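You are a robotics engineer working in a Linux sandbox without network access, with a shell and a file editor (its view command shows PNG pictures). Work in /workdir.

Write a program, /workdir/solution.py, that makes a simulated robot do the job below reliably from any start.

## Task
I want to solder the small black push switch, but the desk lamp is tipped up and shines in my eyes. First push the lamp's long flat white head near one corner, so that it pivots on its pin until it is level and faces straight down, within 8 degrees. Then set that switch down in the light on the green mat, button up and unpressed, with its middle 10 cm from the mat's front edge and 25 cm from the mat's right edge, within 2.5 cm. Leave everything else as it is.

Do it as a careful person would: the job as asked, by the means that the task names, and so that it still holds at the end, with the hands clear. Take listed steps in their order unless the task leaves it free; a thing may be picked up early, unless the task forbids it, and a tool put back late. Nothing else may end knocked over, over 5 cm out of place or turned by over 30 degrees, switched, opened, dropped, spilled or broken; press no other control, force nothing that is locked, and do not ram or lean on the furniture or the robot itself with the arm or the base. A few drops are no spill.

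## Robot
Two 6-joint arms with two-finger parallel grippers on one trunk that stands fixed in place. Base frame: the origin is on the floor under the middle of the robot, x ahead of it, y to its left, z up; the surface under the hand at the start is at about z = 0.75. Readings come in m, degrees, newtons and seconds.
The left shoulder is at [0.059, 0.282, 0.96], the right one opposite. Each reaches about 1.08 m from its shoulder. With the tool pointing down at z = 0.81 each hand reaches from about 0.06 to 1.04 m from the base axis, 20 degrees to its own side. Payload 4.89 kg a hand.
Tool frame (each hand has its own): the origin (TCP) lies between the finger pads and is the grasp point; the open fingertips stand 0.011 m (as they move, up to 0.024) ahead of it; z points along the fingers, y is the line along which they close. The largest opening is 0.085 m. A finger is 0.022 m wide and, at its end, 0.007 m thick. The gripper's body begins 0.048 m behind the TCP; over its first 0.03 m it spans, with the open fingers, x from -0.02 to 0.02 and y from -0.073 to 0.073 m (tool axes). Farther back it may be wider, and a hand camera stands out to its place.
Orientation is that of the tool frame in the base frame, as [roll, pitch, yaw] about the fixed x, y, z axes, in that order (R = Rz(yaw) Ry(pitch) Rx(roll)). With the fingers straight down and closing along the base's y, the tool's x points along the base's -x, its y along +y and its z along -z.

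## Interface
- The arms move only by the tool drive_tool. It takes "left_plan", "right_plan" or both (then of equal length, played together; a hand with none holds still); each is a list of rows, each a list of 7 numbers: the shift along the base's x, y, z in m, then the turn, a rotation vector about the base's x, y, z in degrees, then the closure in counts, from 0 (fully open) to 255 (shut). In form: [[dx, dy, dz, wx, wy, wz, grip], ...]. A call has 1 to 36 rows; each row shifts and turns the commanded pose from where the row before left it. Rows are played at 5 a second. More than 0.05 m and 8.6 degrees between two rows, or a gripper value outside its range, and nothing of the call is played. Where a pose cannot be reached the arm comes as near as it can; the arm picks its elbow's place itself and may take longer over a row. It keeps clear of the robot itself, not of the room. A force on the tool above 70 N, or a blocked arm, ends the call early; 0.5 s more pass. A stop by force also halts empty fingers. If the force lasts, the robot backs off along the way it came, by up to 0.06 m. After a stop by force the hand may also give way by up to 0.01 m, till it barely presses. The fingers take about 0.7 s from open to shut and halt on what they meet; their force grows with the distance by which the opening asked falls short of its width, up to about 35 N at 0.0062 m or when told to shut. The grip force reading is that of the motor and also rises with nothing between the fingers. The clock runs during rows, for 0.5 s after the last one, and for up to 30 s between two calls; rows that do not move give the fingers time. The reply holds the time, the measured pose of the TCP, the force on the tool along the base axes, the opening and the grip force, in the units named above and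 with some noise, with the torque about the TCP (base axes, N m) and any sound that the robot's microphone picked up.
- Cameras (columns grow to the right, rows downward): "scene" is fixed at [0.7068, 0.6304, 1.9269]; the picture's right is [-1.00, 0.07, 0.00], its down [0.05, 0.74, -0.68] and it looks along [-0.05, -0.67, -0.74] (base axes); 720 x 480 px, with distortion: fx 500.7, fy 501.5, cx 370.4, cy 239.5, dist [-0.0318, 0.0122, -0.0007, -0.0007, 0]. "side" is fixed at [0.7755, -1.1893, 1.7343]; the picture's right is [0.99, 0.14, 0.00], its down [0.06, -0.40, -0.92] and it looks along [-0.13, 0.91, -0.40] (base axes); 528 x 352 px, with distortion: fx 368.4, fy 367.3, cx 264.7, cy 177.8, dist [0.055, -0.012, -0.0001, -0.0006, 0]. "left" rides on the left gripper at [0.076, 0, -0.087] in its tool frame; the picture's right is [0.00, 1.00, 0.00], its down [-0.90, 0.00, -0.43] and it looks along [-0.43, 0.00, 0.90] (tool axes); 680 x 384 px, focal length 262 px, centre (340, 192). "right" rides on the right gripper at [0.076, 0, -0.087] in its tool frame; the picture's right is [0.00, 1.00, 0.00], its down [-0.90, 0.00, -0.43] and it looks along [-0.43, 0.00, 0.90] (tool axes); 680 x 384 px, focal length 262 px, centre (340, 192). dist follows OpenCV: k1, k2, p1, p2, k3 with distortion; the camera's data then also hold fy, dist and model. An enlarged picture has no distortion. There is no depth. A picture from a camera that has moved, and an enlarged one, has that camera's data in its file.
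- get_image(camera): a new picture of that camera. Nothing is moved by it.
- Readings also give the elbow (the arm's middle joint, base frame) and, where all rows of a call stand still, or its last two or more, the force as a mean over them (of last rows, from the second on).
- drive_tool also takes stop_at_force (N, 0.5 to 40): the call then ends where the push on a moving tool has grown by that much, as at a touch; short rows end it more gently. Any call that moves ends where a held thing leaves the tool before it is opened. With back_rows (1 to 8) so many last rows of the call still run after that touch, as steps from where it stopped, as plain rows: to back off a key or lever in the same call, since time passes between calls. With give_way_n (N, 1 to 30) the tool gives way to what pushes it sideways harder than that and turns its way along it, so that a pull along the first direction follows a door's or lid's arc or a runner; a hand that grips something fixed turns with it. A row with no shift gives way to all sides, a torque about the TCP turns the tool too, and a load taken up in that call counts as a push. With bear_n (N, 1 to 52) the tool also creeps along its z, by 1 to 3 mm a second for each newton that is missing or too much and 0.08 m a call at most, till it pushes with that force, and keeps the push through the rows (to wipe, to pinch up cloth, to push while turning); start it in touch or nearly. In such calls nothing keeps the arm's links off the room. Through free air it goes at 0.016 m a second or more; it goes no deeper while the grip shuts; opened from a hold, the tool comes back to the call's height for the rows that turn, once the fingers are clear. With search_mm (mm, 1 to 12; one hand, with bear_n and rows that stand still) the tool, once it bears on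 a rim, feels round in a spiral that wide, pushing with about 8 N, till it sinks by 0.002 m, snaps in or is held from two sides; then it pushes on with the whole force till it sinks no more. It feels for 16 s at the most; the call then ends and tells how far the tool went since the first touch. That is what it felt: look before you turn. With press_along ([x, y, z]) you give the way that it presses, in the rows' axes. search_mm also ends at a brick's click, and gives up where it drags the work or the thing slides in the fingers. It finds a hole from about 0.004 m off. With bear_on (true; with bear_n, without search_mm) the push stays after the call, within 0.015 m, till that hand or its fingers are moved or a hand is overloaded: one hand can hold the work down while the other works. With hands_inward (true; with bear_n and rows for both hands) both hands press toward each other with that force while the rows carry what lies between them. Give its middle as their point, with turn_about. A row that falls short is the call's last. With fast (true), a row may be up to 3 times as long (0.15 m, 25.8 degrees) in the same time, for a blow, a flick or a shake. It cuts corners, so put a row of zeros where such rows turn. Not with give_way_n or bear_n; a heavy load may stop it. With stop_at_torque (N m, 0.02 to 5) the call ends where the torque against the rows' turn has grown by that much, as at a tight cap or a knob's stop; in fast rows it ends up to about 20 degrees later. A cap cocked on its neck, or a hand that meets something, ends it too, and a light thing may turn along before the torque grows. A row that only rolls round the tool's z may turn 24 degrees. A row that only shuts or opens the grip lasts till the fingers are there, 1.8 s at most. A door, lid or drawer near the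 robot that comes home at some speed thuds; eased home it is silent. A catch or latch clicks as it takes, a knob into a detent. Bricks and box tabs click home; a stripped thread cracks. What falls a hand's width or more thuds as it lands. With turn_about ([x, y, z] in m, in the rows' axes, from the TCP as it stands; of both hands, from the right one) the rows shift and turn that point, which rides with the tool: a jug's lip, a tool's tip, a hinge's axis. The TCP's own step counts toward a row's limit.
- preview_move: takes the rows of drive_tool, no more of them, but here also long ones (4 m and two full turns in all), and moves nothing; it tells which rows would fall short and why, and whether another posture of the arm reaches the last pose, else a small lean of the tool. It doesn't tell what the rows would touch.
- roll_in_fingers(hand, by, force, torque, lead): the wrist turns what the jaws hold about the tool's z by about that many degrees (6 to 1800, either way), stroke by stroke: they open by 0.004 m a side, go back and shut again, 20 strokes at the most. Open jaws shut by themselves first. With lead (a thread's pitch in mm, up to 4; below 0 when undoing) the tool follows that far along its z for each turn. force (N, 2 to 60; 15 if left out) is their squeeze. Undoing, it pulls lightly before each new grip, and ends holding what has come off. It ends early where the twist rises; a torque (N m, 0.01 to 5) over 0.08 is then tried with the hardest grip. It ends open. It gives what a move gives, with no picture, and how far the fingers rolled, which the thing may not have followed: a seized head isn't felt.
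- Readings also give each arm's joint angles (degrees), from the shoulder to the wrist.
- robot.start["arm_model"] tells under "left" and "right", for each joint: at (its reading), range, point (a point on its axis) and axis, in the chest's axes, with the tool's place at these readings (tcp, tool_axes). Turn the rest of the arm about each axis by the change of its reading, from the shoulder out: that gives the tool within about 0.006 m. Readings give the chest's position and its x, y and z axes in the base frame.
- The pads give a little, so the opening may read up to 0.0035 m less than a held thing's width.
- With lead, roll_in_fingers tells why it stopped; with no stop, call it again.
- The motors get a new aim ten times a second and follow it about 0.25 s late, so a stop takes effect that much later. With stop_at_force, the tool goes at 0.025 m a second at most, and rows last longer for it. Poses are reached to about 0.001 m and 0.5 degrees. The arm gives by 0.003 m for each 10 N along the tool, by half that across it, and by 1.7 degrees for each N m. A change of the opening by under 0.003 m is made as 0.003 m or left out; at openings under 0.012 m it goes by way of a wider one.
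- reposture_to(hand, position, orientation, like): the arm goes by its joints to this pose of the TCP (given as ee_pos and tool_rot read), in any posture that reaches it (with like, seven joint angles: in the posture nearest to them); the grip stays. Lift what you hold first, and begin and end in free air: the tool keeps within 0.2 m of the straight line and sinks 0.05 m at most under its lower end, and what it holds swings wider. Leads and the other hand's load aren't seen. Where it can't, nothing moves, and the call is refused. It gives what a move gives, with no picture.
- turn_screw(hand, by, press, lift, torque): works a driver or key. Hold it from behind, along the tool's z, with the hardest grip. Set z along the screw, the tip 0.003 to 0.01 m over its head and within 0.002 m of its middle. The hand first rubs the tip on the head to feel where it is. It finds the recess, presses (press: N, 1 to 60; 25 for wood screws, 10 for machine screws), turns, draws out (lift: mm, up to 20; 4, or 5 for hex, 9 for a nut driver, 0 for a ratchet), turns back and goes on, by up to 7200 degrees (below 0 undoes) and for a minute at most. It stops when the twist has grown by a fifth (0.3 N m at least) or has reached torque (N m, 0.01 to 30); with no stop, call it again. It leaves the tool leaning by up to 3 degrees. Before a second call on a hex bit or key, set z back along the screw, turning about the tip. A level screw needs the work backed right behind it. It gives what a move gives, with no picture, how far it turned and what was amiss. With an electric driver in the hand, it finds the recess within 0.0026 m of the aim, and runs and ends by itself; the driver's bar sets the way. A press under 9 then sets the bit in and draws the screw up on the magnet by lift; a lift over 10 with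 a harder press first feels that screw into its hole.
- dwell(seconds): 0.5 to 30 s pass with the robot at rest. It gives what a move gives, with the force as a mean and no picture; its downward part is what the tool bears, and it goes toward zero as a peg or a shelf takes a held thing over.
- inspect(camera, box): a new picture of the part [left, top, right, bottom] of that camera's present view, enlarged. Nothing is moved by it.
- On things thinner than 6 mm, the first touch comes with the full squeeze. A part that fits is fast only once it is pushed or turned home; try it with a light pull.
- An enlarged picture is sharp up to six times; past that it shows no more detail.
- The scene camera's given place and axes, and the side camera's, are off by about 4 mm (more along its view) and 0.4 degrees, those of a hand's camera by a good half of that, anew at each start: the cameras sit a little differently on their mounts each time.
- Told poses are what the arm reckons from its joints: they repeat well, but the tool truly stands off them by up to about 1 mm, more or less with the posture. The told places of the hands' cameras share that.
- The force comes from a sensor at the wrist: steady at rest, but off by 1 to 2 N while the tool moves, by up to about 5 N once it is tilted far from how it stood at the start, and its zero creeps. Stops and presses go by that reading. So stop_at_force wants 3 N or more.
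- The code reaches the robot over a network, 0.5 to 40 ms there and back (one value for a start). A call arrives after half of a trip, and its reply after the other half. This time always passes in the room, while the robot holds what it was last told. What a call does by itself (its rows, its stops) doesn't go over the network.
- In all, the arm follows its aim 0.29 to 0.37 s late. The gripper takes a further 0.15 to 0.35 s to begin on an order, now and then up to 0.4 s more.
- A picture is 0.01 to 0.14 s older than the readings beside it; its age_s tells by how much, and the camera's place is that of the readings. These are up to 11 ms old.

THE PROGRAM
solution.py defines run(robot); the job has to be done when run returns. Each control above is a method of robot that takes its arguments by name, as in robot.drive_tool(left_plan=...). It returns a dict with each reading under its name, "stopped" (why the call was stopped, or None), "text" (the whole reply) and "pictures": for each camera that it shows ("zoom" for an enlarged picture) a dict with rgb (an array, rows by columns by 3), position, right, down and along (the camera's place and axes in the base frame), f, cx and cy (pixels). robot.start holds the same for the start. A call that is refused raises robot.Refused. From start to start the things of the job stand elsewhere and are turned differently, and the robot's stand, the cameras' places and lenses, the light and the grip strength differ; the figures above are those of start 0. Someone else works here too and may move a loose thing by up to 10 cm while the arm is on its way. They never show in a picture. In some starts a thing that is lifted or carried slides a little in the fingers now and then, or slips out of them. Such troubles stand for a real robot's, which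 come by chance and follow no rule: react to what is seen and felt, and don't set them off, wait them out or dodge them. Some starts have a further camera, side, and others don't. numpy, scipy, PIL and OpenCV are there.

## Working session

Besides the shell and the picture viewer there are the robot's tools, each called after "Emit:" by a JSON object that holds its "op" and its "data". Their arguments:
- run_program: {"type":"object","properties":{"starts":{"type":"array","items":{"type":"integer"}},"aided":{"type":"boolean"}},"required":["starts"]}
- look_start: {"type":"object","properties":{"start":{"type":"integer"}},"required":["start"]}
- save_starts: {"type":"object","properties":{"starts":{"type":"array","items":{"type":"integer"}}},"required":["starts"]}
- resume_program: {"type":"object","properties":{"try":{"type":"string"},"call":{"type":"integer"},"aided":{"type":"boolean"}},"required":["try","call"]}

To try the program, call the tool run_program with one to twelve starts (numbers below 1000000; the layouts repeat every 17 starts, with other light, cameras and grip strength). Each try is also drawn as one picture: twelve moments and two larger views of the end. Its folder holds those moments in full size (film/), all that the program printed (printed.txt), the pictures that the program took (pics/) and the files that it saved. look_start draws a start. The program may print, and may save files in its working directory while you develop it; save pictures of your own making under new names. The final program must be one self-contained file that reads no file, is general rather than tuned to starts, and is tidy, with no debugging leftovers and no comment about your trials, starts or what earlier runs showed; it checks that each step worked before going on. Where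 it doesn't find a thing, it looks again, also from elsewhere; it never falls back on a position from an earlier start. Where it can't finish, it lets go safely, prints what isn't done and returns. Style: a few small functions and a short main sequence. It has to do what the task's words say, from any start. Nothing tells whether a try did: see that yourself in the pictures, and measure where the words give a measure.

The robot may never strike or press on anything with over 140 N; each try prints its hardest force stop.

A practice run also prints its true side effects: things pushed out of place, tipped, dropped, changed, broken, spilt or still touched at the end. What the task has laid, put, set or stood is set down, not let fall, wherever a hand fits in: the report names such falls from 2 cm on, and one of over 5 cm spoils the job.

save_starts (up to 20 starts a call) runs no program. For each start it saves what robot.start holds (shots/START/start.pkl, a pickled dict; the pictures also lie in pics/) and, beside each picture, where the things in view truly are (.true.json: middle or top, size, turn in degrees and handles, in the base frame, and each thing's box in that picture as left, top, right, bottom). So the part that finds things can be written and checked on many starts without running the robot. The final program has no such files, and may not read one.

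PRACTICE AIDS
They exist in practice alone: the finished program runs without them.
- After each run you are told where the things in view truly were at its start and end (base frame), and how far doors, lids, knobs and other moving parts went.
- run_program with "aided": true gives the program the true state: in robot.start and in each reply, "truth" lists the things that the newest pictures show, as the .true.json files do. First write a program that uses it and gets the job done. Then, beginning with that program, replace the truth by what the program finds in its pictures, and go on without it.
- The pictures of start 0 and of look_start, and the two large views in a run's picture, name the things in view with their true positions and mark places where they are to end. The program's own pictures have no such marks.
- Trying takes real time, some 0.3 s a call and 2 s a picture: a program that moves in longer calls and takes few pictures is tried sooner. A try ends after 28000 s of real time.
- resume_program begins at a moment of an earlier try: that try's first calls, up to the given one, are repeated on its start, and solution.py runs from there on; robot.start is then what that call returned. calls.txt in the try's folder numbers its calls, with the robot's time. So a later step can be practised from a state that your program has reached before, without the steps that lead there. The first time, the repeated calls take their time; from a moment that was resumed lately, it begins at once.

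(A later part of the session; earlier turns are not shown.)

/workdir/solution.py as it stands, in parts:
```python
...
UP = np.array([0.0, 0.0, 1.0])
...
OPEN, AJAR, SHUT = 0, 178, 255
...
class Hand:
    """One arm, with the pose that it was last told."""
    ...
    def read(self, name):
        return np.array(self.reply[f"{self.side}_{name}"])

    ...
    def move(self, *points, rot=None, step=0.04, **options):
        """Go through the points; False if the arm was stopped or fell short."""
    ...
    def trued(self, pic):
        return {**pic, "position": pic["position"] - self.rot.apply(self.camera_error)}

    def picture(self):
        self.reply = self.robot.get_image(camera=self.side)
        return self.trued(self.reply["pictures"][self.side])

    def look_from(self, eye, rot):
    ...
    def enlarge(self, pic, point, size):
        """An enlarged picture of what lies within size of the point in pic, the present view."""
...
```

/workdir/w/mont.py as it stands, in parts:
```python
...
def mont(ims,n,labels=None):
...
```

```bash
cd /workdir && ls runs w shots | head -80; cat w/io_.py w/mont.py
```

```text
runs:
002_start1
003_start0
004_start0
005_start1
005_start3
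005_start7
006_start4
006_start6
006_start9
007_start4
007_start6
007_start9
008_start4
008_start6
008_start9

shots:
0
1
10
11
12
13
14
15
16
2
3
4
5
6
7
8
9

w:
io_.py
lib.py
m.png
m_left0.png
m_left1.png
m_right0.png
m_right1.png
m_scene0.png
m_scene1.png
m_side0.png
m_side1.png
mont.py
t1.py
t2.py
t3.py
t4.py
t5.py
t6.py
t7.py
vis1.py
import json,cv2,numpy as np
def load(p):
    d=json.load(open(p+'.json'))
    for k in ('position','right','down','along','dist'):
        if k in d: d[k]=np.array(d[k],float)
    d['rgb']=cv2.imread(p+'.png')[:,:,::-1].copy()
    return d
import cv2,numpy as np,sys
def mont(ims,n,labels=None):
    h=max(i.shape[0] for i in ims);w=max(i.shape[1] for i in ims)
    rows=(len(ims)+n-1)//n
    M=np.zeros((rows*h,n*w,3),np.uint8)
    for k,i in enumerate(ims):
        i=i.copy()
        if labels: cv2.putText(i,str(labels[k]),(4,18),0,0.6,(0,0,255),2)
        M[k//n*h:k//n*h+i.shape[0],k%n*w:k%n*w+i.shape[1]]=i
    return M
```

```bash
cd /workdir && python - <<'E'
s=open('solution.py').read()
s=s.replace('''        self.reply = self.robot.get_image(camera=self.side)
        return self.trued(self.reply["pictures"][self.side])
''','''        return self.trued(self.robot.get_image(camera=self.side)["pictures"][self.side])
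''')
open('solution.py','w').write(s)
E
cat shots/0/pics/000_scene.true.json | head -c 3000; ls shots/0 shots/0/pics
```

```text
{"time_s": 0.0, "things": [{"name": "lamp head", "centre": [0.811, 0.105, 1.337], "handles": [[0.786, 0.105, 1.353]], "moves": "turns", "axis": [0.0, -1.0, 0.0], "pivot": [0.81, 0.27, 1.335], "now": -38.0, "shut_open": [-40.0, 40.0], "box": [253, 176, 299, 344]}, {"name": "push switch", "centre": [0.78, -0.064, 0.756], "size": [0.031, 0.013, 0.006], "yaw": -97.0, "tilt": 0, "foot_top_z": [0.753, 0.759], "box": [321, 341, 326, 352]}, {"name": "craft mat", "top": [0.691, 0.0, 0.753], "size": [0.32, 0.18], "yaw": -90.0}]}shots/0:
pics
start.pkl

shots/0/pics:
000_left.json
000_left.png
000_left.true.json
000_right.json
000_right.png
000_right.true.json
000_scene.json
000_scene.png
000_scene.true.json
000_side.json
000_side.png
000_side.true.json
```

Emit:
{"op": "run_program", "data": {"starts": [4,9]}}

```text
start 4: the program ran to its end; ended at 86 s after 61 calls; force stops 0; side effects: none; picture: runs/009_start4/film.png
truly, at the start (base frame, m): lamp head middle [0.811, 0.105, 1.337], turned to -38.0 degrees (shut -40.0, open 40.0); push switch middle [0.801, -0.063, 0.756], turned -109.0 degrees; craft mat top [0.691, 0.0, 0.753], turned -90.0 degrees
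truly, at the end (base frame, m): lamp head middle [0.81, 0.105, 1.337], turned to 1.4 degrees (shut -40.0, open 40.0); push switch middle [0.645, -0.05, 0.756], turned -103.0 degrees; craft mat top [0.691, 0.0, 0.753], turned -90.0 degrees
truly, parts that move: lamp head turns from -40 (shut) to 40 (open) degrees: -38 at the start, -38 to 1.4 on the way, 1.4 at the end; glue gun trigger slides from 0 (shut) to 10 (open) mm: -0 at the start, -0 to -0 on the way, -0 at the end; push switch button slides from 0 (shut) to 2 (open) mm: -0 at the start, -0 to -0 on the way, -0 at the end
  head [0.8101, 1.3387, 37.1916] 0.32
  head [0.8114, 1.3404, 17.1249] 0.81
  head [0.8092, 1.3383, 4.8054] 0.06
  head [0.8087, 1.3388, -1.9879] 0.12
lamp head level within 2.0 degrees
  camera [-0.0026 -0.0002 -0.0016]
  mat touch 0.7531
  switch [ 0.7992 -0.0626  0.7531] 72 0.77
  switch [ 0.7995 -0.0635  0.7531] 72 0.79
  at [ 0.0005  0.0005 -0.0005]
  width 0.0056 18.9 [0.1 0.  0. ]
  width 0.0056
  width 0.0056 None
  switch [ 0.6438 -0.0497  0.7531] 78 0.81
switch set down 2 mm from its spot

start 9: the program ran to its end; ended at 86 s after 61 calls; force stops 0; side effects: none; picture: runs/009_start9/film.png
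truly, at the start (base frame, m): lamp head middle [0.861, 0.055, 1.337], turned to -38.0 degrees (shut -40.0, open 40.0); push switch middle [0.832, -0.122, 0.756], turned 147.0 degrees; craft mat top [0.741, -0.05, 0.753], turned -90.0 degrees
truly, at the end (base frame, m): lamp head middle [0.86, 0.055, 1.337], turned to 0.3 degrees (shut -40.0, open 40.0); push switch middle [0.692, -0.096, 0.756], turned 153.0 degrees; craft mat top [0.741, -0.05, 0.753], turned -90.0 degrees
truly, parts that move: lamp head turns from -40 (shut) to 40 (open) degrees: -38 at the start, -38 to 2.7 on the way, 0.3 at the end; glue gun trigger slides from 0 (shut) to 10 (open) mm: -0 at the start, -0 to -0 on the way, -0 at the end; push switch button slides from 0 (shut) to 2 (open) mm: -0 at the start, -0 to -0 on the way, -0 at the end
  head [0.8623, 1.333, 37.6169] 0.41
  head [0.8598, 1.3322, 4.4672] 0.18
  head [0.8595, 1.3323, -3.8466] 0.18
  head [0.859, 1.333, -0.9022] 0.04
lamp head level within 0.9 degrees
  camera [-0.0003  0.0047 -0.0003]
  mat touch 0.7531
  switch [ 0.8288 -0.1216  0.7531] -33 0.78
  switch [ 0.83   -0.1222  0.7531] -33 0.84
  at [-0.     -0.0004 -0.0012]
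  width 0.0057 40.6 [0.1 0.  0.8]
  width 0.0057
  width 0.0057 None
  switch [ 0.6882 -0.0963  0.7531] -27 0.84
switch set down 0 mm from its spot
```

View /workdir/runs/009_start4/film.png

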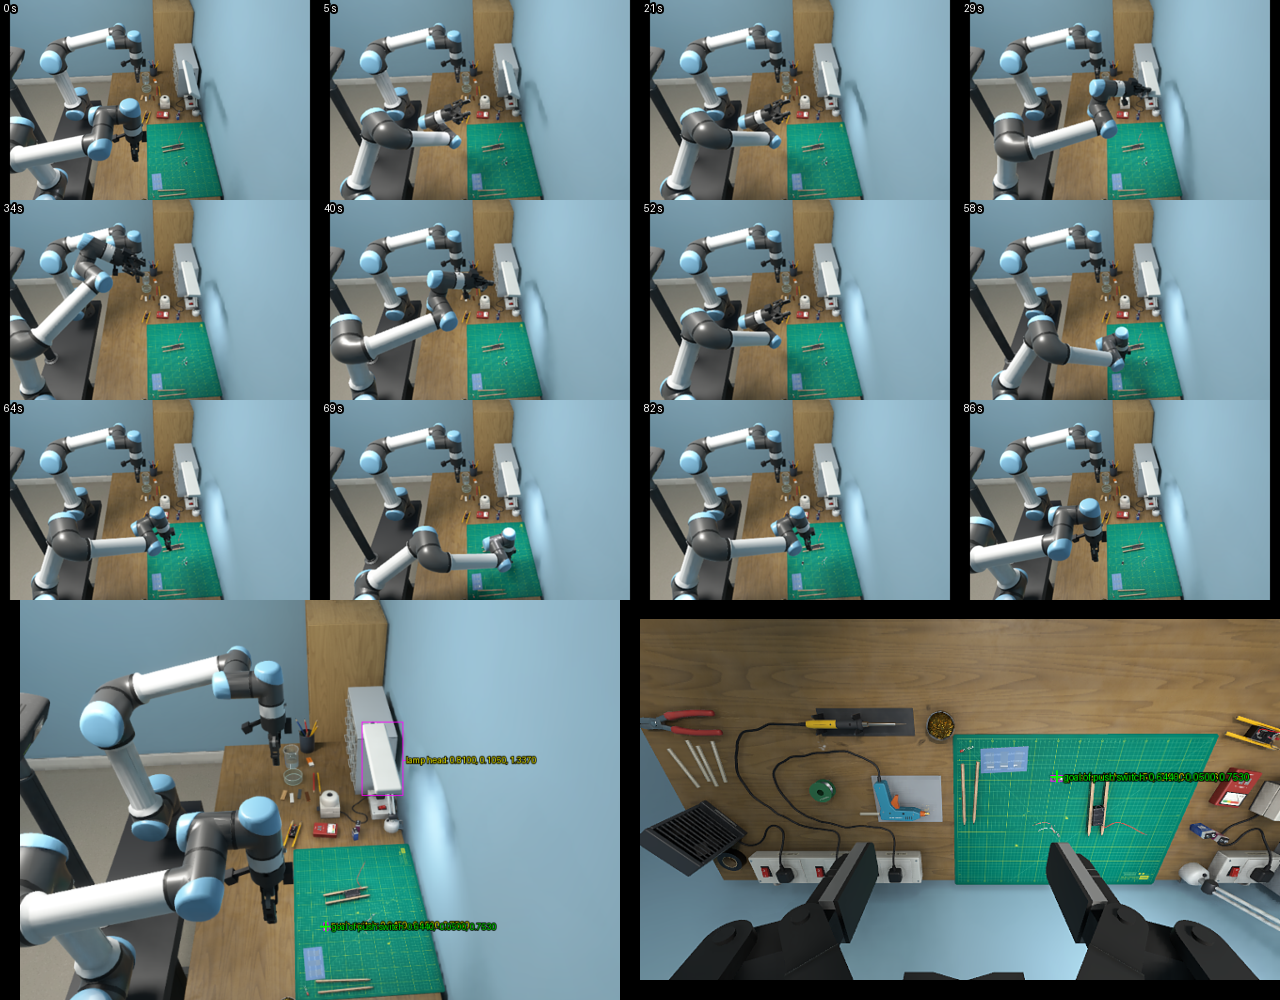

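```bash
cd /workdir && cat runs/009_start4/calls.txt | cut -c1-150; ls runs/009_start4/pics | grep png
```

```text
1 2.7 s drive_tool
2 2.7 s get_image
3 5.1 s drive_tool
4 5.1 s get_image
5 7.4 s drive_tool
6 8.9 s drive_tool
7 14.4 s drive_tool
8 15.9 s drive_tool
9 17.1 s drive_tool
10 18.6 s drive_tool
11 18.6 s get_image
12 21.0 s drive_tool
13 21.0 s get_image
14 23.2 s drive_tool
15 24.7 s drive_tool
16 29.2 s drive_tool
17 30.7 s drive_tool
18 31.9 s drive_tool
19 34.3 s drive_tool
20 34.4 s get_image
21 37.6 s drive_tool
22 37.6 s get_image
23 39.8 s drive_tool
24 41.2 s drive_tool
25 45.9 s drive_tool
26 47.4 s drive_tool
27 48.7 s drive_tool
28 50.1 s drive_tool
29 50.2 s get_image
30 52.5 s drive_tool
31 52.5 s get_image
32 56.2 s drive_tool
33 56.3 s get_image
34 56.3 s inspect
35 57.6 s drive_tool
36 61.1 s drive_tool
37 62.2 s drive_tool
38 63.6 s drive_tool
39 63.6 s get_image
40 63.7 s inspect
41 65.7 s drive_tool
42 65.7 s get_image
43 65.7 s inspect
44 67.1 s drive_tool
45 68.8 s drive_tool
46 70.0 s drive_tool
47 70.0 s get_image
48 70.1 s inspect
49 71.8 s drive_tool
50 71.8 s get_image
51 71.8 s inspect
52 75.3 s drive_tool
53 75.3 s get_image
54 75.3 s inspect
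55 77.4 s drive_tool
56 78.7 s drive_tool
57 80.2 s drive_tool
58 81.7 s drive_tool
59 81.7 s get_image
60 81.8 s inspect
61 85.7 s drive_tool
000_left.png
000_right.png
000_scene.png
000_side.png
002_right.png
005_right.png
013_right.png
016_right.png
025_right.png
027_right.png
036_right.png
039_right.png
041_right.png
042_zoom.png
049_right.png
050_zoom.png
052_right.png
053_zoom.png
058_right.png
059_zoom.png
061_right.png
062_zoom.png
065_right.png
066_zoom.png
072_right.png
073_zoom.png
```

```bash
cd /workdir && python - <<'E'
import cv2,glob,sys
sys.path.insert(0,'w')
from mont import mont
ims=[];lab=[]
for r in ('009_start4','009_start9'):
    for f in sorted(glob.glob(f'runs/{r}/pics/*zoom.png')):
        i=cv2.imread(f); print(f,i.shape)
        ims.append(cv2.resize(i,(300,300)));lab.append(f[-12:-9])
cv2.imwrite('w/m.png',mont(ims,5,lab))
E
```

```text
runs/009_start4/pics/042_zoom.png (384, 680, 3)
runs/009_start4/pics/050_zoom.png (384, 680, 3)
runs/009_start4/pics/053_zoom.png (384, 680, 3)
runs/009_start4/pics/059_zoom.png (384, 680, 3)
runs/009_start4/pics/062_zoom.png (384, 680, 3)
runs/009_start4/pics/066_zoom.png (384, 680, 3)
runs/009_start4/pics/073_zoom.png (384, 680, 3)
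runs/009_start9/pics/041_zoom.png (384, 680, 3)
runs/009_start9/pics/049_zoom.png (384, 680, 3)
runs/009_start9/pics/052_zoom.png (384, 680, 3)
runs/009_start9/pics/058_zoom.png (384, 680, 3)
runs/009_start9/pics/061_zoom.png (384, 680, 3)
runs/009_start9/pics/065_zoom.png (384, 680, 3)
runs/009_start9/pics/072_zoom.png (384, 680, 3)
```

View /workdir/w/m.png

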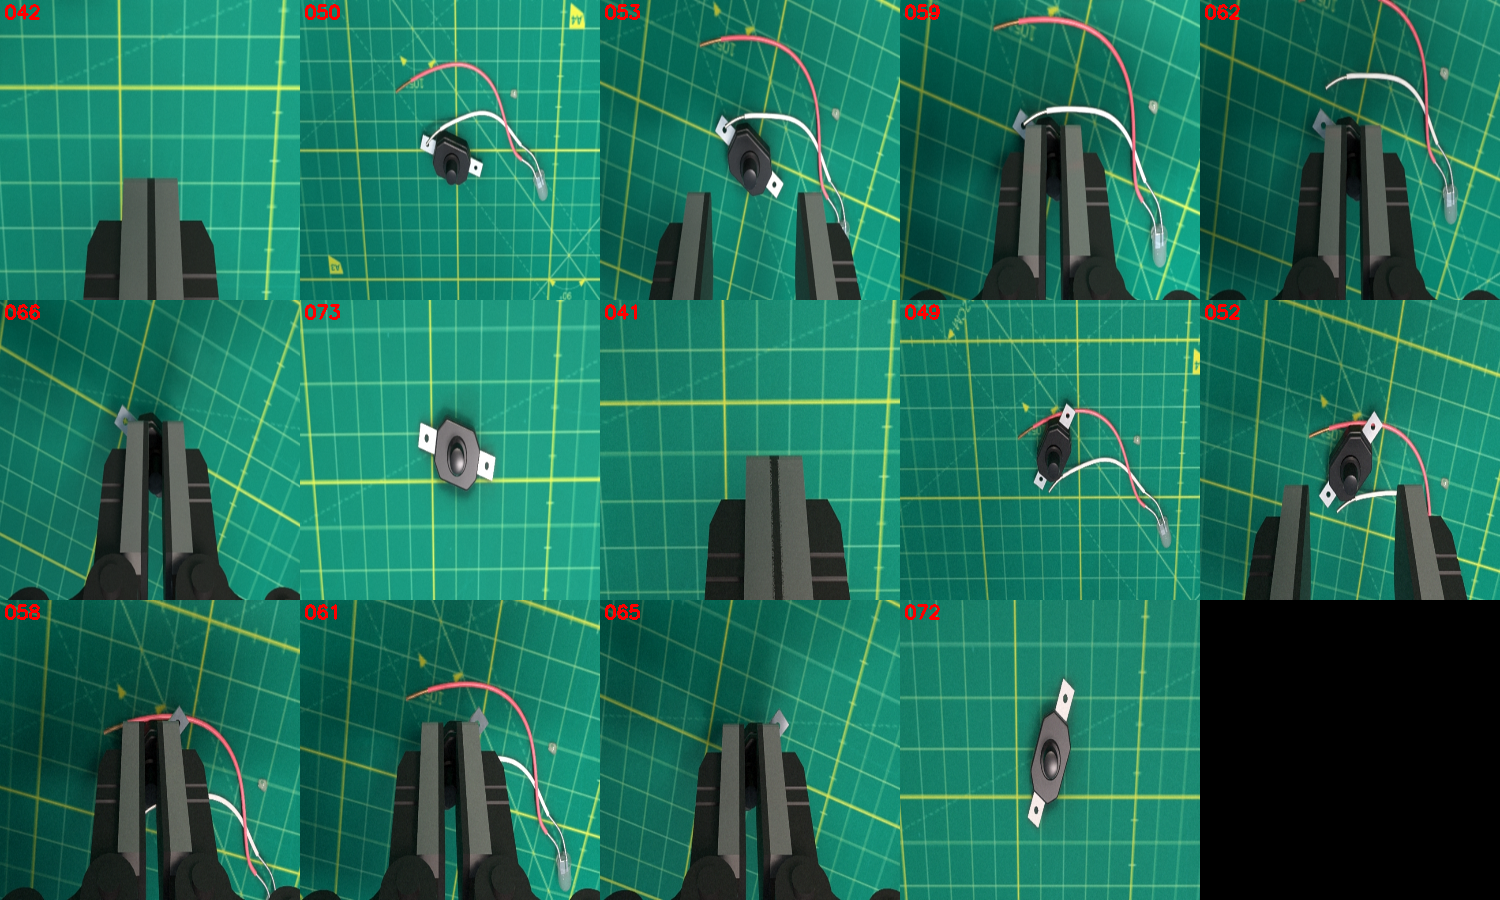

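Emit:
{"op": "run_program", "data": {"starts": [17,18,19,20,23,24,25,27]}}

```text
start 17: the program ran to its end; ended at 112 s after 104 calls; force stops 0; side effects: none; picture: runs/010_start17/film.png
truly, at the start (base frame, m): lamp head middle [0.811, 0.105, 1.337], turned to -38.0 degrees (shut -40.0, open 40.0); push switch middle [0.78, -0.064, 0.756], turned -97.0 degrees; craft mat top [0.691, 0.0, 0.753], turned -90.0 degrees
truly, at the end (base frame, m): lamp head middle [0.81, 0.105, 1.337], turned to -2.8 degrees (shut -40.0, open 40.0); push switch middle [0.643, -0.057, 0.756], turned -89.0 degrees; craft mat top [0.691, 0.0, 0.753], turned -90.0 degrees
truly, parts that move: lamp head turns from -40 (shut) to 40 (open) degrees: -38 at the start, -38 to -2.8 on the way, -2.8 at the end; glue gun trigger slides from 0 (shut) to 10 (open) mm: -0 at the start, -0 to -0 on the way, -0 at the end; push switch button slides from 0 (shut) to 2 (open) mm: -0 at the start, -0 to -0 on the way, -0 at the end
  head [0.8123, 1.3363, 37.4158] 0.18
  head [0.8113, 1.3365, 10.1299] 0.34
  head [0.8112, 1.3363, 1.4369] 0.03
lamp head level within 1.4 degrees
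  camera [-0.0025 -0.0006 -0.0015]
  mat touch 0.7531
  switch [ 0.7777 -0.0635  0.7531] 84 0.8
  switch [ 0.7786 -0.0644  0.7531] 84 0.8
  at [ 0.0007 -0.0005 -0.0007]
  width 0.0056 27.6 [-0.1 -0.2  0.6]
  width 0.0056
  width 0.0 stopped in row 12 (right hand): the held thing left the tool; the commanded pose is now the measured one
  switch [ 0.699  -0.0601  0.7531] 87 0.85
  switch [ 0.6996 -0.0613  0.7531] 87 0.82
  at [0.0002 0.0001 0.0006]
  width 0.0056 29.0 [-0.5 -0.1  1. ]
  width 0.0
  switch [ 0.7007 -0.0594  0.7531] -87 0.85
  switch [ 0.701  -0.0603  0.7531] -87 0.83
  at [-0.0002  0.0001  0.0005]
  width 0.0 23.9 [ 0.2 -0.3  1.2]
  width 0.0
  switch [ 0.6391 -0.0045  0.7531] -84 0.69
  switch [ 0.64   -0.0048  0.7531] -84 0.73
  at [0.0004 0.0002 0.0003]
  width 0.0056 28.2 [-0.2  0.4  1.1]
  width 0.0056
  width 0.0056 None
  switch [ 0.6411 -0.0567  0.7531] -90 0.85
switch set down 2 mm from its spot

start 18: the program ran to its end; ended at 66 s after 52 calls; force stops 0; side effects: none; picture: runs/010_start18/film.png
truly, at the start (base frame, m): lamp head middle [0.811, 0.055, 1.337], turned to -38.0 degrees (shut -40.0, open 40.0); push switch middle [0.782, -0.119, 0.756], turned 146.0 degrees; craft mat top [0.691, -0.05, 0.753], turned -90.0 degrees
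truly, at the end (base frame, m): lamp head middle [0.81, 0.055, 1.337], turned to -3.5 degrees (shut -40.0, open 40.0); push switch middle [0.646, -0.099, 0.756], turned 153.0 degrees; craft mat top [0.691, -0.05, 0.753], turned -90.0 degrees
truly, parts that move: lamp head turns from -40 (shut) to 40 (open) degrees: -38 at the start, -38 to -3.5 on the way, -3.5 at the end; glue gun trigger slides from 0 (shut) to 10 (open) mm: -0 at the start, -0 to -0 on the way, -0 at the end; push switch button slides from 0 (shut) to 2 (open) mm: -0 at the start, -0 to -0 on the way, -0 at the end
  head [0.8119, 1.3381, 36.8611] 0.48
  head [0.8111, 1.3381, 13.0648] 0.3
  head [0.811, 1.3378, 2.1076] 0.28
lamp head level within 2.1 degrees
  camera [-0.0028  0.0003 -0.0017]
  mat touch 0.7529
  switch [ 0.7804 -0.1192  0.7529] -33 0.76
  switch [ 0.7807 -0.1201  0.7529] -33 0.76
  at [-0.0003  0.0005 -0.0001]
  width 0.0056 21.7 [-0.3 -0.2  0.2]
  width 0.0056
  width 0.0056 None
  switch [ 0.6468 -0.0989  0.7529] -27 0.81
switch set down 3 mm from its spot

start 19: the program ran to its end; ended at 54 s after 43 calls; force stops 0; side effects: none; picture: runs/010_start19/film.png
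truly, at the start (base frame, m): lamp head middle [0.811, 0.055, 1.337], turned to -38.0 degrees (shut -40.0, open 40.0); push switch middle [0.782, -0.118, 0.756], turned 170.0 degrees; craft mat top [0.691, -0.05, 0.753], turned -90.0 degrees
truly, at the end (base frame, m): lamp head middle [0.81, 0.055, 1.337], turned to -1.7 degrees (shut -40.0, open 40.0); push switch middle [0.639, -0.096, 0.756], turned 172.0 degrees; craft mat top [0.691, -0.05, 0.753], turned -90.0 degrees
truly, parts that move: lamp head turns from -40 (shut) to 40 (open) degrees: -38 at the start, -38 to -1.7 on the way, -1.7 at the end; glue gun trigger slides from 0 (shut) to 10 (open) mm: -0 at the start, -0 to -0 on the way, -0 at the end; push switch button slides from 0 (shut) to 2 (open) mm: -0 at the start, -0 to -0 on the way, -0 at the end
  head [0.8101, 1.3328, 37.6168] 0.61
  head [0.8084, 1.3326, -0.2566] 0.03
lamp head level within 0.3 degrees
  camera [0.0017 0.0015 0.001 ]
  mat touch 0.7536999999999999
  switch [ 0.7791 -0.116   0.7537] -9 0.84
  switch [ 0.7803 -0.1175  0.7537] -9 0.82
  at [0.0002 0.     0.    ]
  width 0.0056 21.3 [0.2 0.8 0.5]
  width 0.0056
  width 0.0056 None
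  switch [ 0.6364 -0.0946  0.7537] -9 0.85
switch set down 3 mm from its spot

start 20: the program ran to its end; ended at 71 s after 52 calls; force stops 0; side effects: none; picture: runs/010_start20/film.png
truly, at the start (base frame, m): lamp head middle [0.911, 0.055, 1.337], turned to -38.0 degrees (shut -40.0, open 40.0); push switch middle [0.901, -0.113, 0.756], turned -109.0 degrees; craft mat top [0.791, -0.05, 0.753], turned -90.0 degrees
truly, at the end (base frame, m): lamp head middle [0.91, 0.055, 1.337], turned to -2.8 degrees (shut -40.0, open 40.0); push switch middle [0.743, -0.1, 0.756], turned -103.0 degrees; craft mat top [0.791, -0.05, 0.753], turned -90.0 degrees
truly, parts that move: lamp head turns from -40 (shut) to 40 (open) degrees: -38 at the start, -38 to -2.8 on the way, -2.8 at the end; glue gun trigger slides from 0 (shut) to 10 (open) mm: -0 at the start, -0 to -0 on the way, -0 at the end; push switch button slides from 0 (shut) to 2 (open) mm: -0 at the start, -0 to -0 on the way, -0 at the end
  head [0.9124, 1.3366, 37.4905] 0.08
  head [0.9118, 1.3366, 7.3096] 0.24
  head [0.9113, 1.3368, 2.3856] 0.24
lamp head level within 2.4 degrees
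  camera [-0.0018 -0.0005 -0.0011]
  mat touch 0.7543
  switch [ 0.8989 -0.1125  0.7543] 72 0.77
  switch [ 0.9001 -0.1134  0.7543] 72 0.83
  at [ 0.0001 -0.0006 -0.0003]
  width 0.0056 25.1 [-0.7  1.1  0.6]
  width 0.0056
  width 0.0056 None
  switch [ 0.7402 -0.1005  0.7543] 78 0.84
switch set down 3 mm from its spot

start 23: the program ran to its end; ended at 69 s after 52 calls; force stops 0; side effects: none; picture: runs/010_start23/film.png
truly, at the start (base frame, m): lamp head middle [0.811, 0.155, 1.337], turned to -38.0 degrees (shut -40.0, open 40.0); push switch middle [0.775, -0.002, 0.757], turned -98.0 degrees; craft mat top [0.691, 0.05, 0.753], turned -90.0 degrees
truly, at the end (base frame, m): lamp head middle [0.81, 0.155, 1.337], turned to -1.8 degrees (shut -40.0, open 40.0); push switch middle [0.645, 0.003, 0.756], turned -86.0 degrees; craft mat top [0.691, 0.05, 0.753], turned -90.0 degrees
truly, parts that move: lamp head turns from -40 (shut) to 40 (open) degrees: -38 at the start, -38 to -1.8 on the way, -1.8 at the end; glue gun trigger slides from 0 (shut) to 10 (open) mm: -0 at the start, -0 to -0 on the way, -0 at the end; push switch button slides from 0 (shut) to 2 (open) mm: -0 at the start, -0 to -0 on the way, -0 at the end
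  head [0.8116, 1.34, 36.8052] 0.36
  head [0.8081, 1.3385, 14.5155] 0.33
  head [0.8092, 1.3396, 0.453] 0.42
lamp head level within 0.5 degrees
  camera [-0.0029 -0.0001 -0.0019]
  mat touch 0.7533
  switch [ 0.7745 -0.0021  0.7533] 81 0.71
  switch [ 0.7727 -0.0027  0.7533] 81 0.75
  at [-0.0001  0.0004  0.0002]
  width 0.0056 36.1 [-0.1  0.5  0.2]
  width 0.0056
  width 0.0056 None
  switch [0.6445 0.0027 0.7533] -87 0.8
switch set down 3 mm from its spot

start 24: the program ran to its end; ended at 72 s after 52 calls; force stops 0; side effects: none; picture: runs/010_start24/film.png
truly, at the start (base frame, m): lamp head middle [0.911, 0.155, 1.337], turned to -38.0 degrees (shut -40.0, open 40.0); push switch middle [0.88, -0.011, 0.757], turned 163.0 degrees; craft mat top [0.791, 0.05, 0.753], turned -90.0 degrees
truly, at the end (base frame, m): lamp head middle [0.91, 0.155, 1.337], turned to -1.8 degrees (shut -40.0, open 40.0); push switch middle [0.743, 0.0, 0.756], turned 166.0 degrees; craft mat top [0.791, 0.05, 0.753], turned -90.0 degrees
truly, parts that move: lamp head turns from -40 (shut) to 40 (open) degrees: -38 at the start, -38 to -1.8 on the way, -1.8 at the end; glue gun trigger slides from 0 (shut) to 10 (open) mm: -0 at the start, -0 to -0 on the way, -0 at the end; push switch button slides from 0 (shut) to 2 (open) mm: -0 at the start, -0 to -0 on the way, -0 at the end
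  head [0.9094, 1.3353, 37.0699] 0.22
  head [0.9112, 1.3362, 9.927] 1.22
  head [0.9073, 1.3347, 1.5743] 0.01
lamp head level within 1.6 degrees
  camera [0.0005 0.0002 0.0003]
  mat touch 0.7528
  switch [ 0.8783 -0.0093  0.7528] -15 0.81
  switch [ 0.8774 -0.0111  0.7528] -18 0.78
  at [0.0003 0.     0.0001]
  width 0.0056 34.9 [0.1 0.6 1.5]
  width 0.0056
  width 0.0056 None
  switch [0.7436 0.0008 0.7528] -15 0.81
switch set down 4 mm from its spot

start 25: the program ran to its end; ended at 69 s after 52 calls; force stops 0; side effects: none; picture: runs/010_start25/film.png
truly, at the start (base frame, m): lamp head middle [0.811, 0.155, 1.337], turned to -38.0 degrees (shut -40.0, open 40.0); push switch middle [0.782, -0.02, 0.756], turned 105.0 degrees; craft mat top [0.691, 0.05, 0.753], turned -90.0 degrees
truly, at the end (base frame, m): lamp head middle [0.81, 0.155, 1.337], turned to -1.7 degrees (shut -40.0, open 40.0); push switch middle [0.643, 0.003, 0.756], turned 109.0 degrees; craft mat top [0.691, 0.05, 0.753], turned -90.0 degrees
truly, parts that move: lamp head turns from -40 (shut) to 40 (open) degrees: -38 at the start, -38 to -1.7 on the way, -1.7 at the end; glue gun trigger slides from 0 (shut) to 10 (open) mm: -0 at the start, -0 to -0 on the way, -0 at the end; push switch button slides from 0 (shut) to 2 (open) mm: -0 at the start, -0 to -0 on the way, -0 at the end
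  head [0.8104, 1.3359, 37.8841] 0.14
  head [0.8095, 1.3357, 6.8057] 0.06
  head [0.8096, 1.336, 1.2856] 0.12
lamp head level within 1.3 degrees
  camera [-0.0013 -0.0017 -0.0008]
  mat touch 0.7529
  switch [ 0.7792 -0.0192  0.7529] -75 0.81
  switch [ 0.7798 -0.0204  0.7529] -75 0.84
  at [ 0.0004 -0.0007 -0.    ]
  width 0.0055 32.0 [1.2 0.6 0.8]
  width 0.0055
  width 0.0055 None
  switch [0.6391 0.003  0.7529] -72 0.83
switch set down 1 mm from its spot

start 27: the program ran to its end; ended at 83 s after 61 calls; force stops 0; side effects: white wire was pushed out of place; picture: runs/010_start27/film.png
truly, at the start (base frame, m): lamp head middle [0.811, 0.105, 1.337], turned to -38.0 degrees (shut -40.0, open 40.0); push switch middle [0.798, -0.069, 0.756], turned 171.0 degrees; craft mat top [0.691, 0.0, 0.753], turned -90.0 degrees
truly, at the end (base frame, m): lamp head middle [0.81, 0.105, 1.337], turned to -2.1 degrees (shut -40.0, open 40.0); push switch middle [0.641, -0.054, 0.757], turned 173.0 degrees; craft mat top [0.691, 0.0, 0.753], turned -90.0 degrees
truly, parts that move: lamp head turns from -40 (shut) to 40 (open) degrees: -38 at the start, -38 to -2.1 on the way, -2.1 at the end; glue gun trigger slides from 0 (shut) to 10 (open) mm: -0 at the start, -0 to -0 on the way, -0 at the end; push switch button slides from 0 (shut) to 2 (open) mm: -0 at the start, -0 to -0 on the way, -0 at the end
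  head [0.8107, 1.3363, 37.0576] 0.84
  head [0.8102, 1.3365, 9.6872] 0.46
  head [0.81, 1.3369, 3.3208] 0.58
  head [0.8099, 1.3368, 1.2288] 0.45
lamp head level within 1.2 degrees
  camera [-0.0019 -0.0007 -0.0012]
  mat touch 0.7525999999999999
  switch [ 0.7951 -0.068   0.7526] -9 0.77
  switch [ 0.7954 -0.0695  0.7526] -9 0.75
  at [0.0005 0.0011 0.0002]
  width 0.0056 17.5 [0.3 0.  0.5]
  width 0.0056
  width 0.0056 None
  switch [ 0.6413 -0.0531  0.7526] -6 0.84
switch set down 4 mm from its spot
```

```bash
cd /workdir && cat > w/zooms.py <<'E'
import cv2,glob,sys
sys.path.insert(0,'w')
from mont import mont
ims=[];lab=[]
n=int(sys.argv[1]); w=int(sys.argv[2])
for r in sys.argv[3:]:
    for f in sorted(glob.glob(f'runs/{r}/pics/*zoom.png')):
        i=cv2.imread(f)
        i=i[:,100:580]
        ims.append(cv2.resize(i,(w,w*384//480),interpolation=cv2.INTER_AREA));lab.append(f[-12:-9])
cv2.imwrite('w/m.png',mont(ims,n,lab))
E
python w/zooms.py 4 400 010_start27; cp w/m.png w/m27.png;  python w/zooms.py 6 270 010_start17; cat runs/010_start17/calls.txt | sed -n 23,110p | tr '\n' ';'
```

```text
23 39.4 s drive_tool;24 39.4 s get_image;25 39.4 s inspect;26 40.7 s drive_tool;27 44.4 s drive_tool;28 45.5 s drive_tool;29 47.0 s drive_tool;30 47.0 s get_image;31 47.1 s inspect;32 49.0 s drive_tool;33 49.1 s get_image;34 49.1 s inspect;35 50.5 s drive_tool;36 52.2 s drive_tool;37 53.7 s drive_tool;38 53.7 s get_image;39 53.8 s inspect;40 55.5 s drive_tool;41 55.5 s get_image;42 55.5 s inspect;43 58.4 s drive_tool;44 58.4 s get_image;45 58.5 s inspect;46 60.4 s drive_tool;47 61.9 s drive_tool;48 63.4 s drive_tool;49 65.5 s drive_tool;50 65.5 s get_image;51 65.6 s inspect;52 67.4 s drive_tool;53 67.4 s get_image;54 67.5 s inspect;55 68.8 s drive_tool;56 70.5 s drive_tool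;57 72.0 s drive_tool;58 72.0 s get_image;59 72.1 s inspect;60 73.8 s drive_tool;61 73.8 s get_image;62 73.8 s inspect;63 75.4 s drive_tool;64 76.5 s drive_tool;65 78.0 s drive_tool;66 78.0 s get_image;67 78.1 s inspect;68 79.8 s drive_tool;69 79.8 s get_image;70 79.9 s inspect;71 81.2 s drive_tool;72 82.9 s drive_tool;73 84.2 s drive_tool;74 84.2 s get_image;75 84.3 s inspect;76 86.0 s drive_tool;77 86.0 s get_image;78 86.1 s inspect;79 87.6 s drive_tool;80 88.7 s drive_tool;81 90.2 s drive_tool;82 90.2 s get_image;83 90.3 s inspect;84 92.2 s drive_tool;85 92.3 s get_image;86 92.3 s inspect;87 93.6 s drive_tool;88 95.3 s drive_tool;89 96.8 s drive_tool;90 96.8 s get_image;91 96.9 s inspect;92 98.6 s drive_tool;93 98.6 s get_image;94 98.7 s inspect;95 100.4 s drive_tool;96 100.4 s get_image;97 100.5 s inspect;98 102.6 s drive_tool;99 104.0 s drive_tool;100 105.5 s drive_tool;101 107.7 s drive_tool;102 107.7 s get_image;103 107.8 s inspect;104 111.8 s drive_tool;
```

View /workdir/w/m27.png

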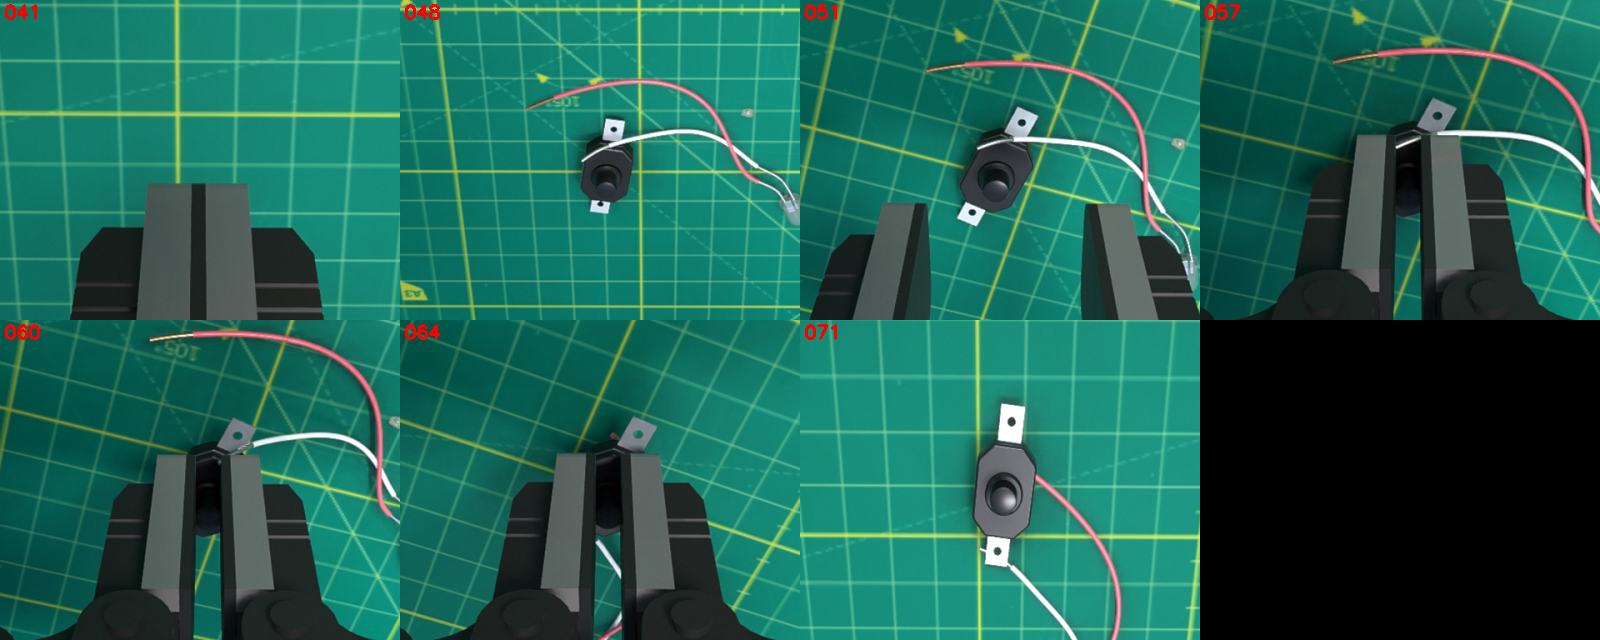

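View /workdir/w/m.png

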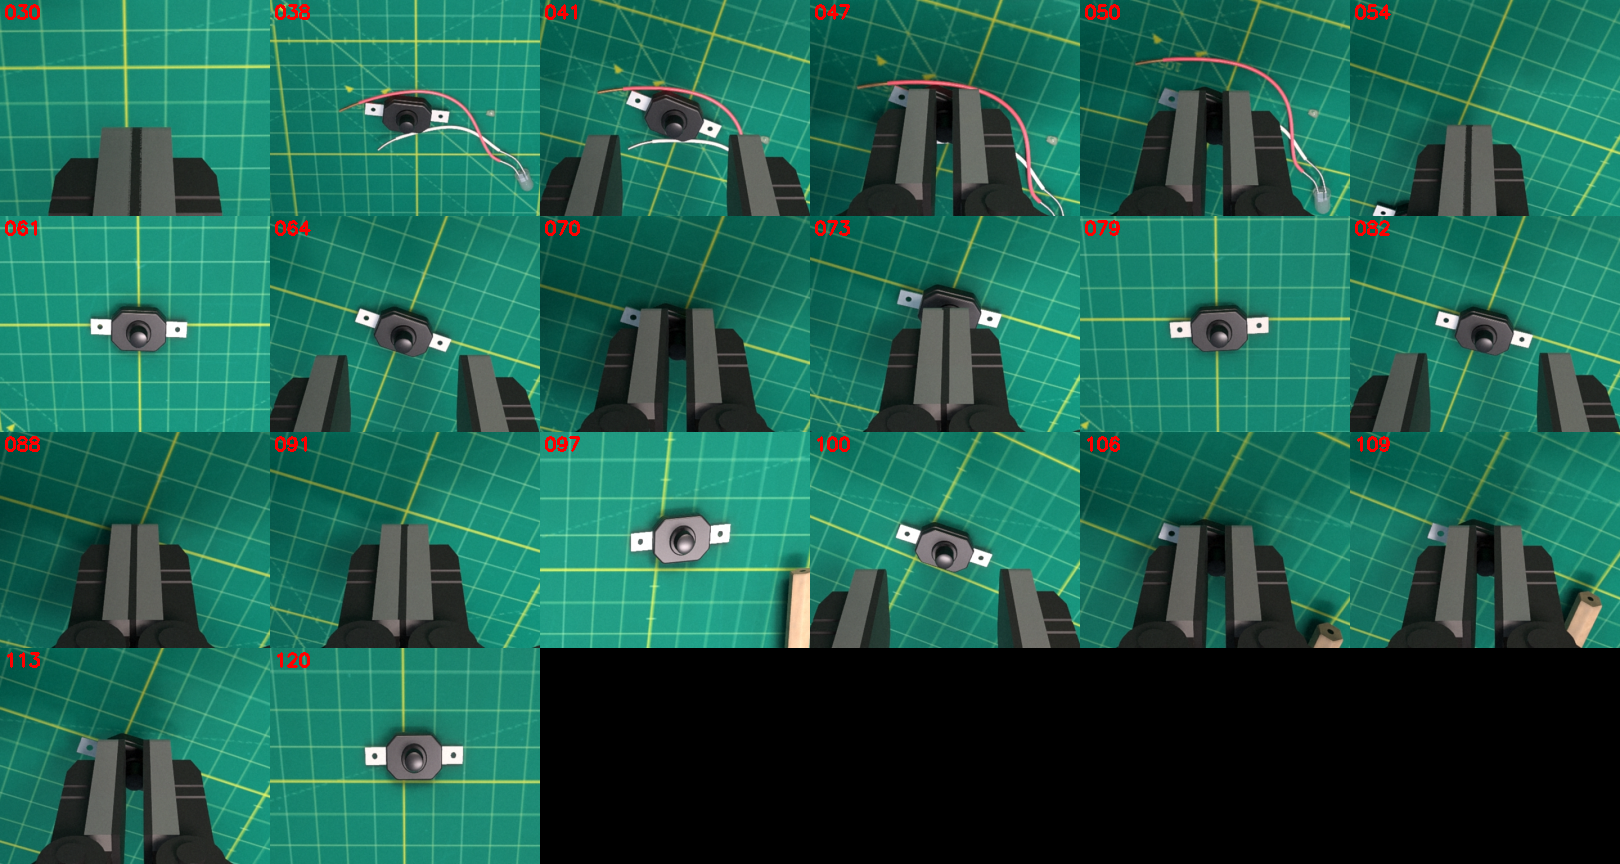

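```bash
cd /workdir && cp solution.py w/v1.py && cat runs/010_start27/calls.txt | sed -n 36,61p | tr '\n' ';' && cat > w/exp_tail.py <<'E'

def wire(robot, tag):
    r = robot.get_image(camera="right")
    t = r["truth"]
    t = t["things"] if isinstance(t, dict) else t
    for th in t:
        if any(k in th["name"].lower() for k in ("wire", "led", "switch")):
            print(tag, {k: v for k, v in th.items() if k not in ("box", "handles")})
    return r["pictures"]["right"]


def run(robot):
    hand = Hand(robot, "right")
    hand.grip = SHUT
    print([t["name"] for t in (lambda t: t["things"] if isinstance(t, dict) else t)(robot.get_image(camera="right")["truth"])])
    p0 = hand.pos.copy()
    for d in ([0,0,0], [0,0,.003], [0,0,.008], [0,0,.014], [-.01,0,.014], [-.02,0,.014], [-.04,0,.014], [-.06,0,.014]):
        hand.move(p0 + d, step=0.003 if d[0] == 0 else 0.012)
        pic = wire(robot, d)
        hand.enlarge(pic, hand.pos - 0.024 * UP, 0.03)
    hand.move(hand.pos + [0,0,.3])
E
cat w/v1.py w/exp_tail.py > solution.py
```

```text
36 58.0 s drive_tool;37 59.0 s drive_tool;38 60.4 s drive_tool;39 60.5 s get_image;40 60.5 s inspect;41 62.5 s drive_tool;42 62.6 s get_image;43 62.6 s inspect;44 63.9 s drive_tool;45 65.5 s drive_tool;46 67.0 s drive_tool;47 67.0 s get_image;48 67.0 s inspect;49 68.6 s drive_tool;50 68.6 s get_image;51 68.7 s inspect;52 72.1 s drive_tool;53 72.1 s get_image;54 72.1 s inspect;55 74.2 s drive_tool;56 75.4 s drive_tool;57 76.8 s drive_tool;58 78.9 s drive_tool;59 78.9 s get_image;60 79.0 s inspect;61 82.8 s drive_tool;
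```

Emit:
{"op": "resume_program", "data": {"try": "010_start27", "call": 46, "aided": true}}

```text
start 27: the program ran to its end; ended at 77 s after 26 calls; force stops 0; side effects: switch button is still touched; picture: runs/011_start27/film.png
truly, at the start (base frame, m): lamp head middle [0.811, 0.105, 1.337], turned to -38.0 degrees (shut -40.0, open 40.0); push switch middle [0.798, -0.069, 0.756], turned 171.0 degrees; craft mat top [0.691, 0.0, 0.753], turned -90.0 degrees
truly, at the end (base frame, m): lamp head middle [0.81, 0.105, 1.337], turned to -2.1 degrees (shut -40.0, open 40.0); push switch middle [0.737, -0.068, 1.069], turned 170.0 degrees; craft mat top [0.691, 0.0, 0.753], turned -90.0 degrees; push switch button middle [0.737, -0.068, 1.075], slid to -0.0 (shut 0.0, open 0.002); wire middle [0.774, -0.049, 0.754]; wire middle [0.784, -0.046, 0.755]; wire middle [0.736, 0.07, 0.772]; craft mat middle [0.766, 0.0, 0.751], turned -90.0 degrees; glued pencil middle [0.731, 0.048, 0.762], turned 9.0 degrees; taped battery middle [0.744, 0.068, 0.762], turned -81.0 degrees; battery clip middle [0.771, 0.072, 0.762], turned -81.0 degrees; glued pencil middle [0.727, 0.083, 0.762], turned 9.0 degrees; release card middle [0.601, -0.18, 0.753], turned -87.0 degrees; pencil middle [0.69, -0.245, 0.756], turned -2.0 degrees; pencil middle [0.695, -0.275, 0.756], turned 2.0 degrees; wire middle [0.784, 0.154, 0.756]
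truly, parts that move: lamp head turns from -40 (shut) to 40 (open) degrees: -38 at the start, -38 to -2.1 on the way, -2.1 at the end; glue gun trigger slides from 0 (shut) to 10 (open) mm: -0 at the start, -0 to -0 on the way, -0 at the end; push switch button slides from 0 (shut) to 2 (open) mm: -0 at the start, -0 to -0 on the way, -0 at the end
-0.083, 0.758]], 'top_z': 0.758}
[-0.02, 0, 0.014] {'name': 'wired led', 'centre': [0.804, -0.02, 0.756], 'size': [0.022, 0.01, 0.006], 'yaw': 15.0, 'tilt': 13, 'foot_top_z': [0.752, 0.761]}
[-0.02, 0, 0.014] {'name': 'wire', 'centre': [0.736, 0.07, 0.772], 'corners': [[0.772, 0.084, 0.768], [0.771, 0.085, 0.771], [0.713, 0.061, 0.771], [0.716, 0.054, 0.771]], 'top_z': 0.773}
[-0.04, 0, 0.014] {'name': 'push switch', 'centre': [0.757, -0.068, 0.77], 'size': [0.031, 0.013, 0.006], 'yaw': 170.0, 'tilt': 0, 'foot_top_z': [0.767, 0.773]}
[-0.04, 0, 0.014] {'name': 'push switch button', 'centre': [0.757, -0.068, 0.776], 'moves': 'slides', 'axis': [0.0, 0.0, -1.0], 'now': -0.0, 'shut_open': [0.0, 0.002]}
[-0.04, 0, 0.014] {'name': 'wire', 'centre': [0.774, -0.049, 0.754], 'corners': [[0.799, -0.025, 0.755], [0.799, -0.025, 0.755], [0.766, -0.077, 0.755], [0.768, -0.083, 0.755]], 'top_z': 0.755}
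[-0.04, 0, 0.014] {'name': 'wire', 'centre': [0.783, -0.046, 0.756], 'corners': [[0.795, -0.025, 0.754], [0.795, -0.025, 0.754], [0.782, -0.07, 0.762], [0.782, -0.07, 0.762]], 'top_z': 0.762}
[-0.04, 0, 0.014] {'name': 'wired led', 'centre': [0.804, -0.02, 0.756], 'size': [0.022, 0.01, 0.006], 'yaw': 14.0, 'tilt': 10, 'foot_top_z': [0.752, 0.761]}
[-0.04, 0, 0.014] {'name': 'wire', 'centre': [0.736, 0.07, 0.772], 'corners': [[0.772, 0.084, 0.768], [0.771, 0.085, 0.771], [0.713, 0.061, 0.771], [0.716, 0.054, 0.771]], 'top_z': 0.773}
[-0.06, 0, 0.014] {'name': 'push switch', 'centre': [0.737, -0.068, 0.77], 'size': [0.031, 0.013, 0.006], 'yaw': 170.0, 'tilt': 0, 'foot_top_z': [0.767, 0.773]}
[-0.06, 0, 0.014] {'name': 'push switch button', 'centre': [0.737, -0.068, 0.776], 'moves': 'slides', 'axis': [0.0, 0.0, -1.0], 'now': -0.0, 'shut_open': [0.0, 0.002]}
[-0.06, 0, 0.014] {'name': 'wire', 'centre': [0.774, -0.049, 0.754], 'corners': [[0.799, -0.025, 0.755], [0.799, -0.025, 0.755], [0.766, -0.077, 0.753], [0.768, -0.082, 0.753]], 'top_z': 0.755}
[-0.06, 0, 0.014] {'name': 'wire', 'centre': [0.784, -0.046, 0.755], 'corners': [[0.795, -0.025, 0.754], [0.795, -0.025, 0.754], [0.783, -0.07, 0.759], [0.783, -0.07, 0.759]], 'top_z': 0.759}
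[-0.06, 0, 0.014] {'name': 'wired led', 'centre': [0.804, -0.02, 0.756], 'size': [0.022, 0.01, 0.006], 'yaw': 14.0, 'tilt': 2, 'foot_top_z': [0.753, 0.759]}
[-0.06, 0, 0.014] {'name': 'wire', 'centre': [0.736, 0.07, 0.772], 'corners': [[0.772, 0.084, 0.768], [0.771, 0.085, 0.771], [0.713, 0.061, 0.771], [0.716, 0.054, 0.771]], 'top_z': 0.773}
```

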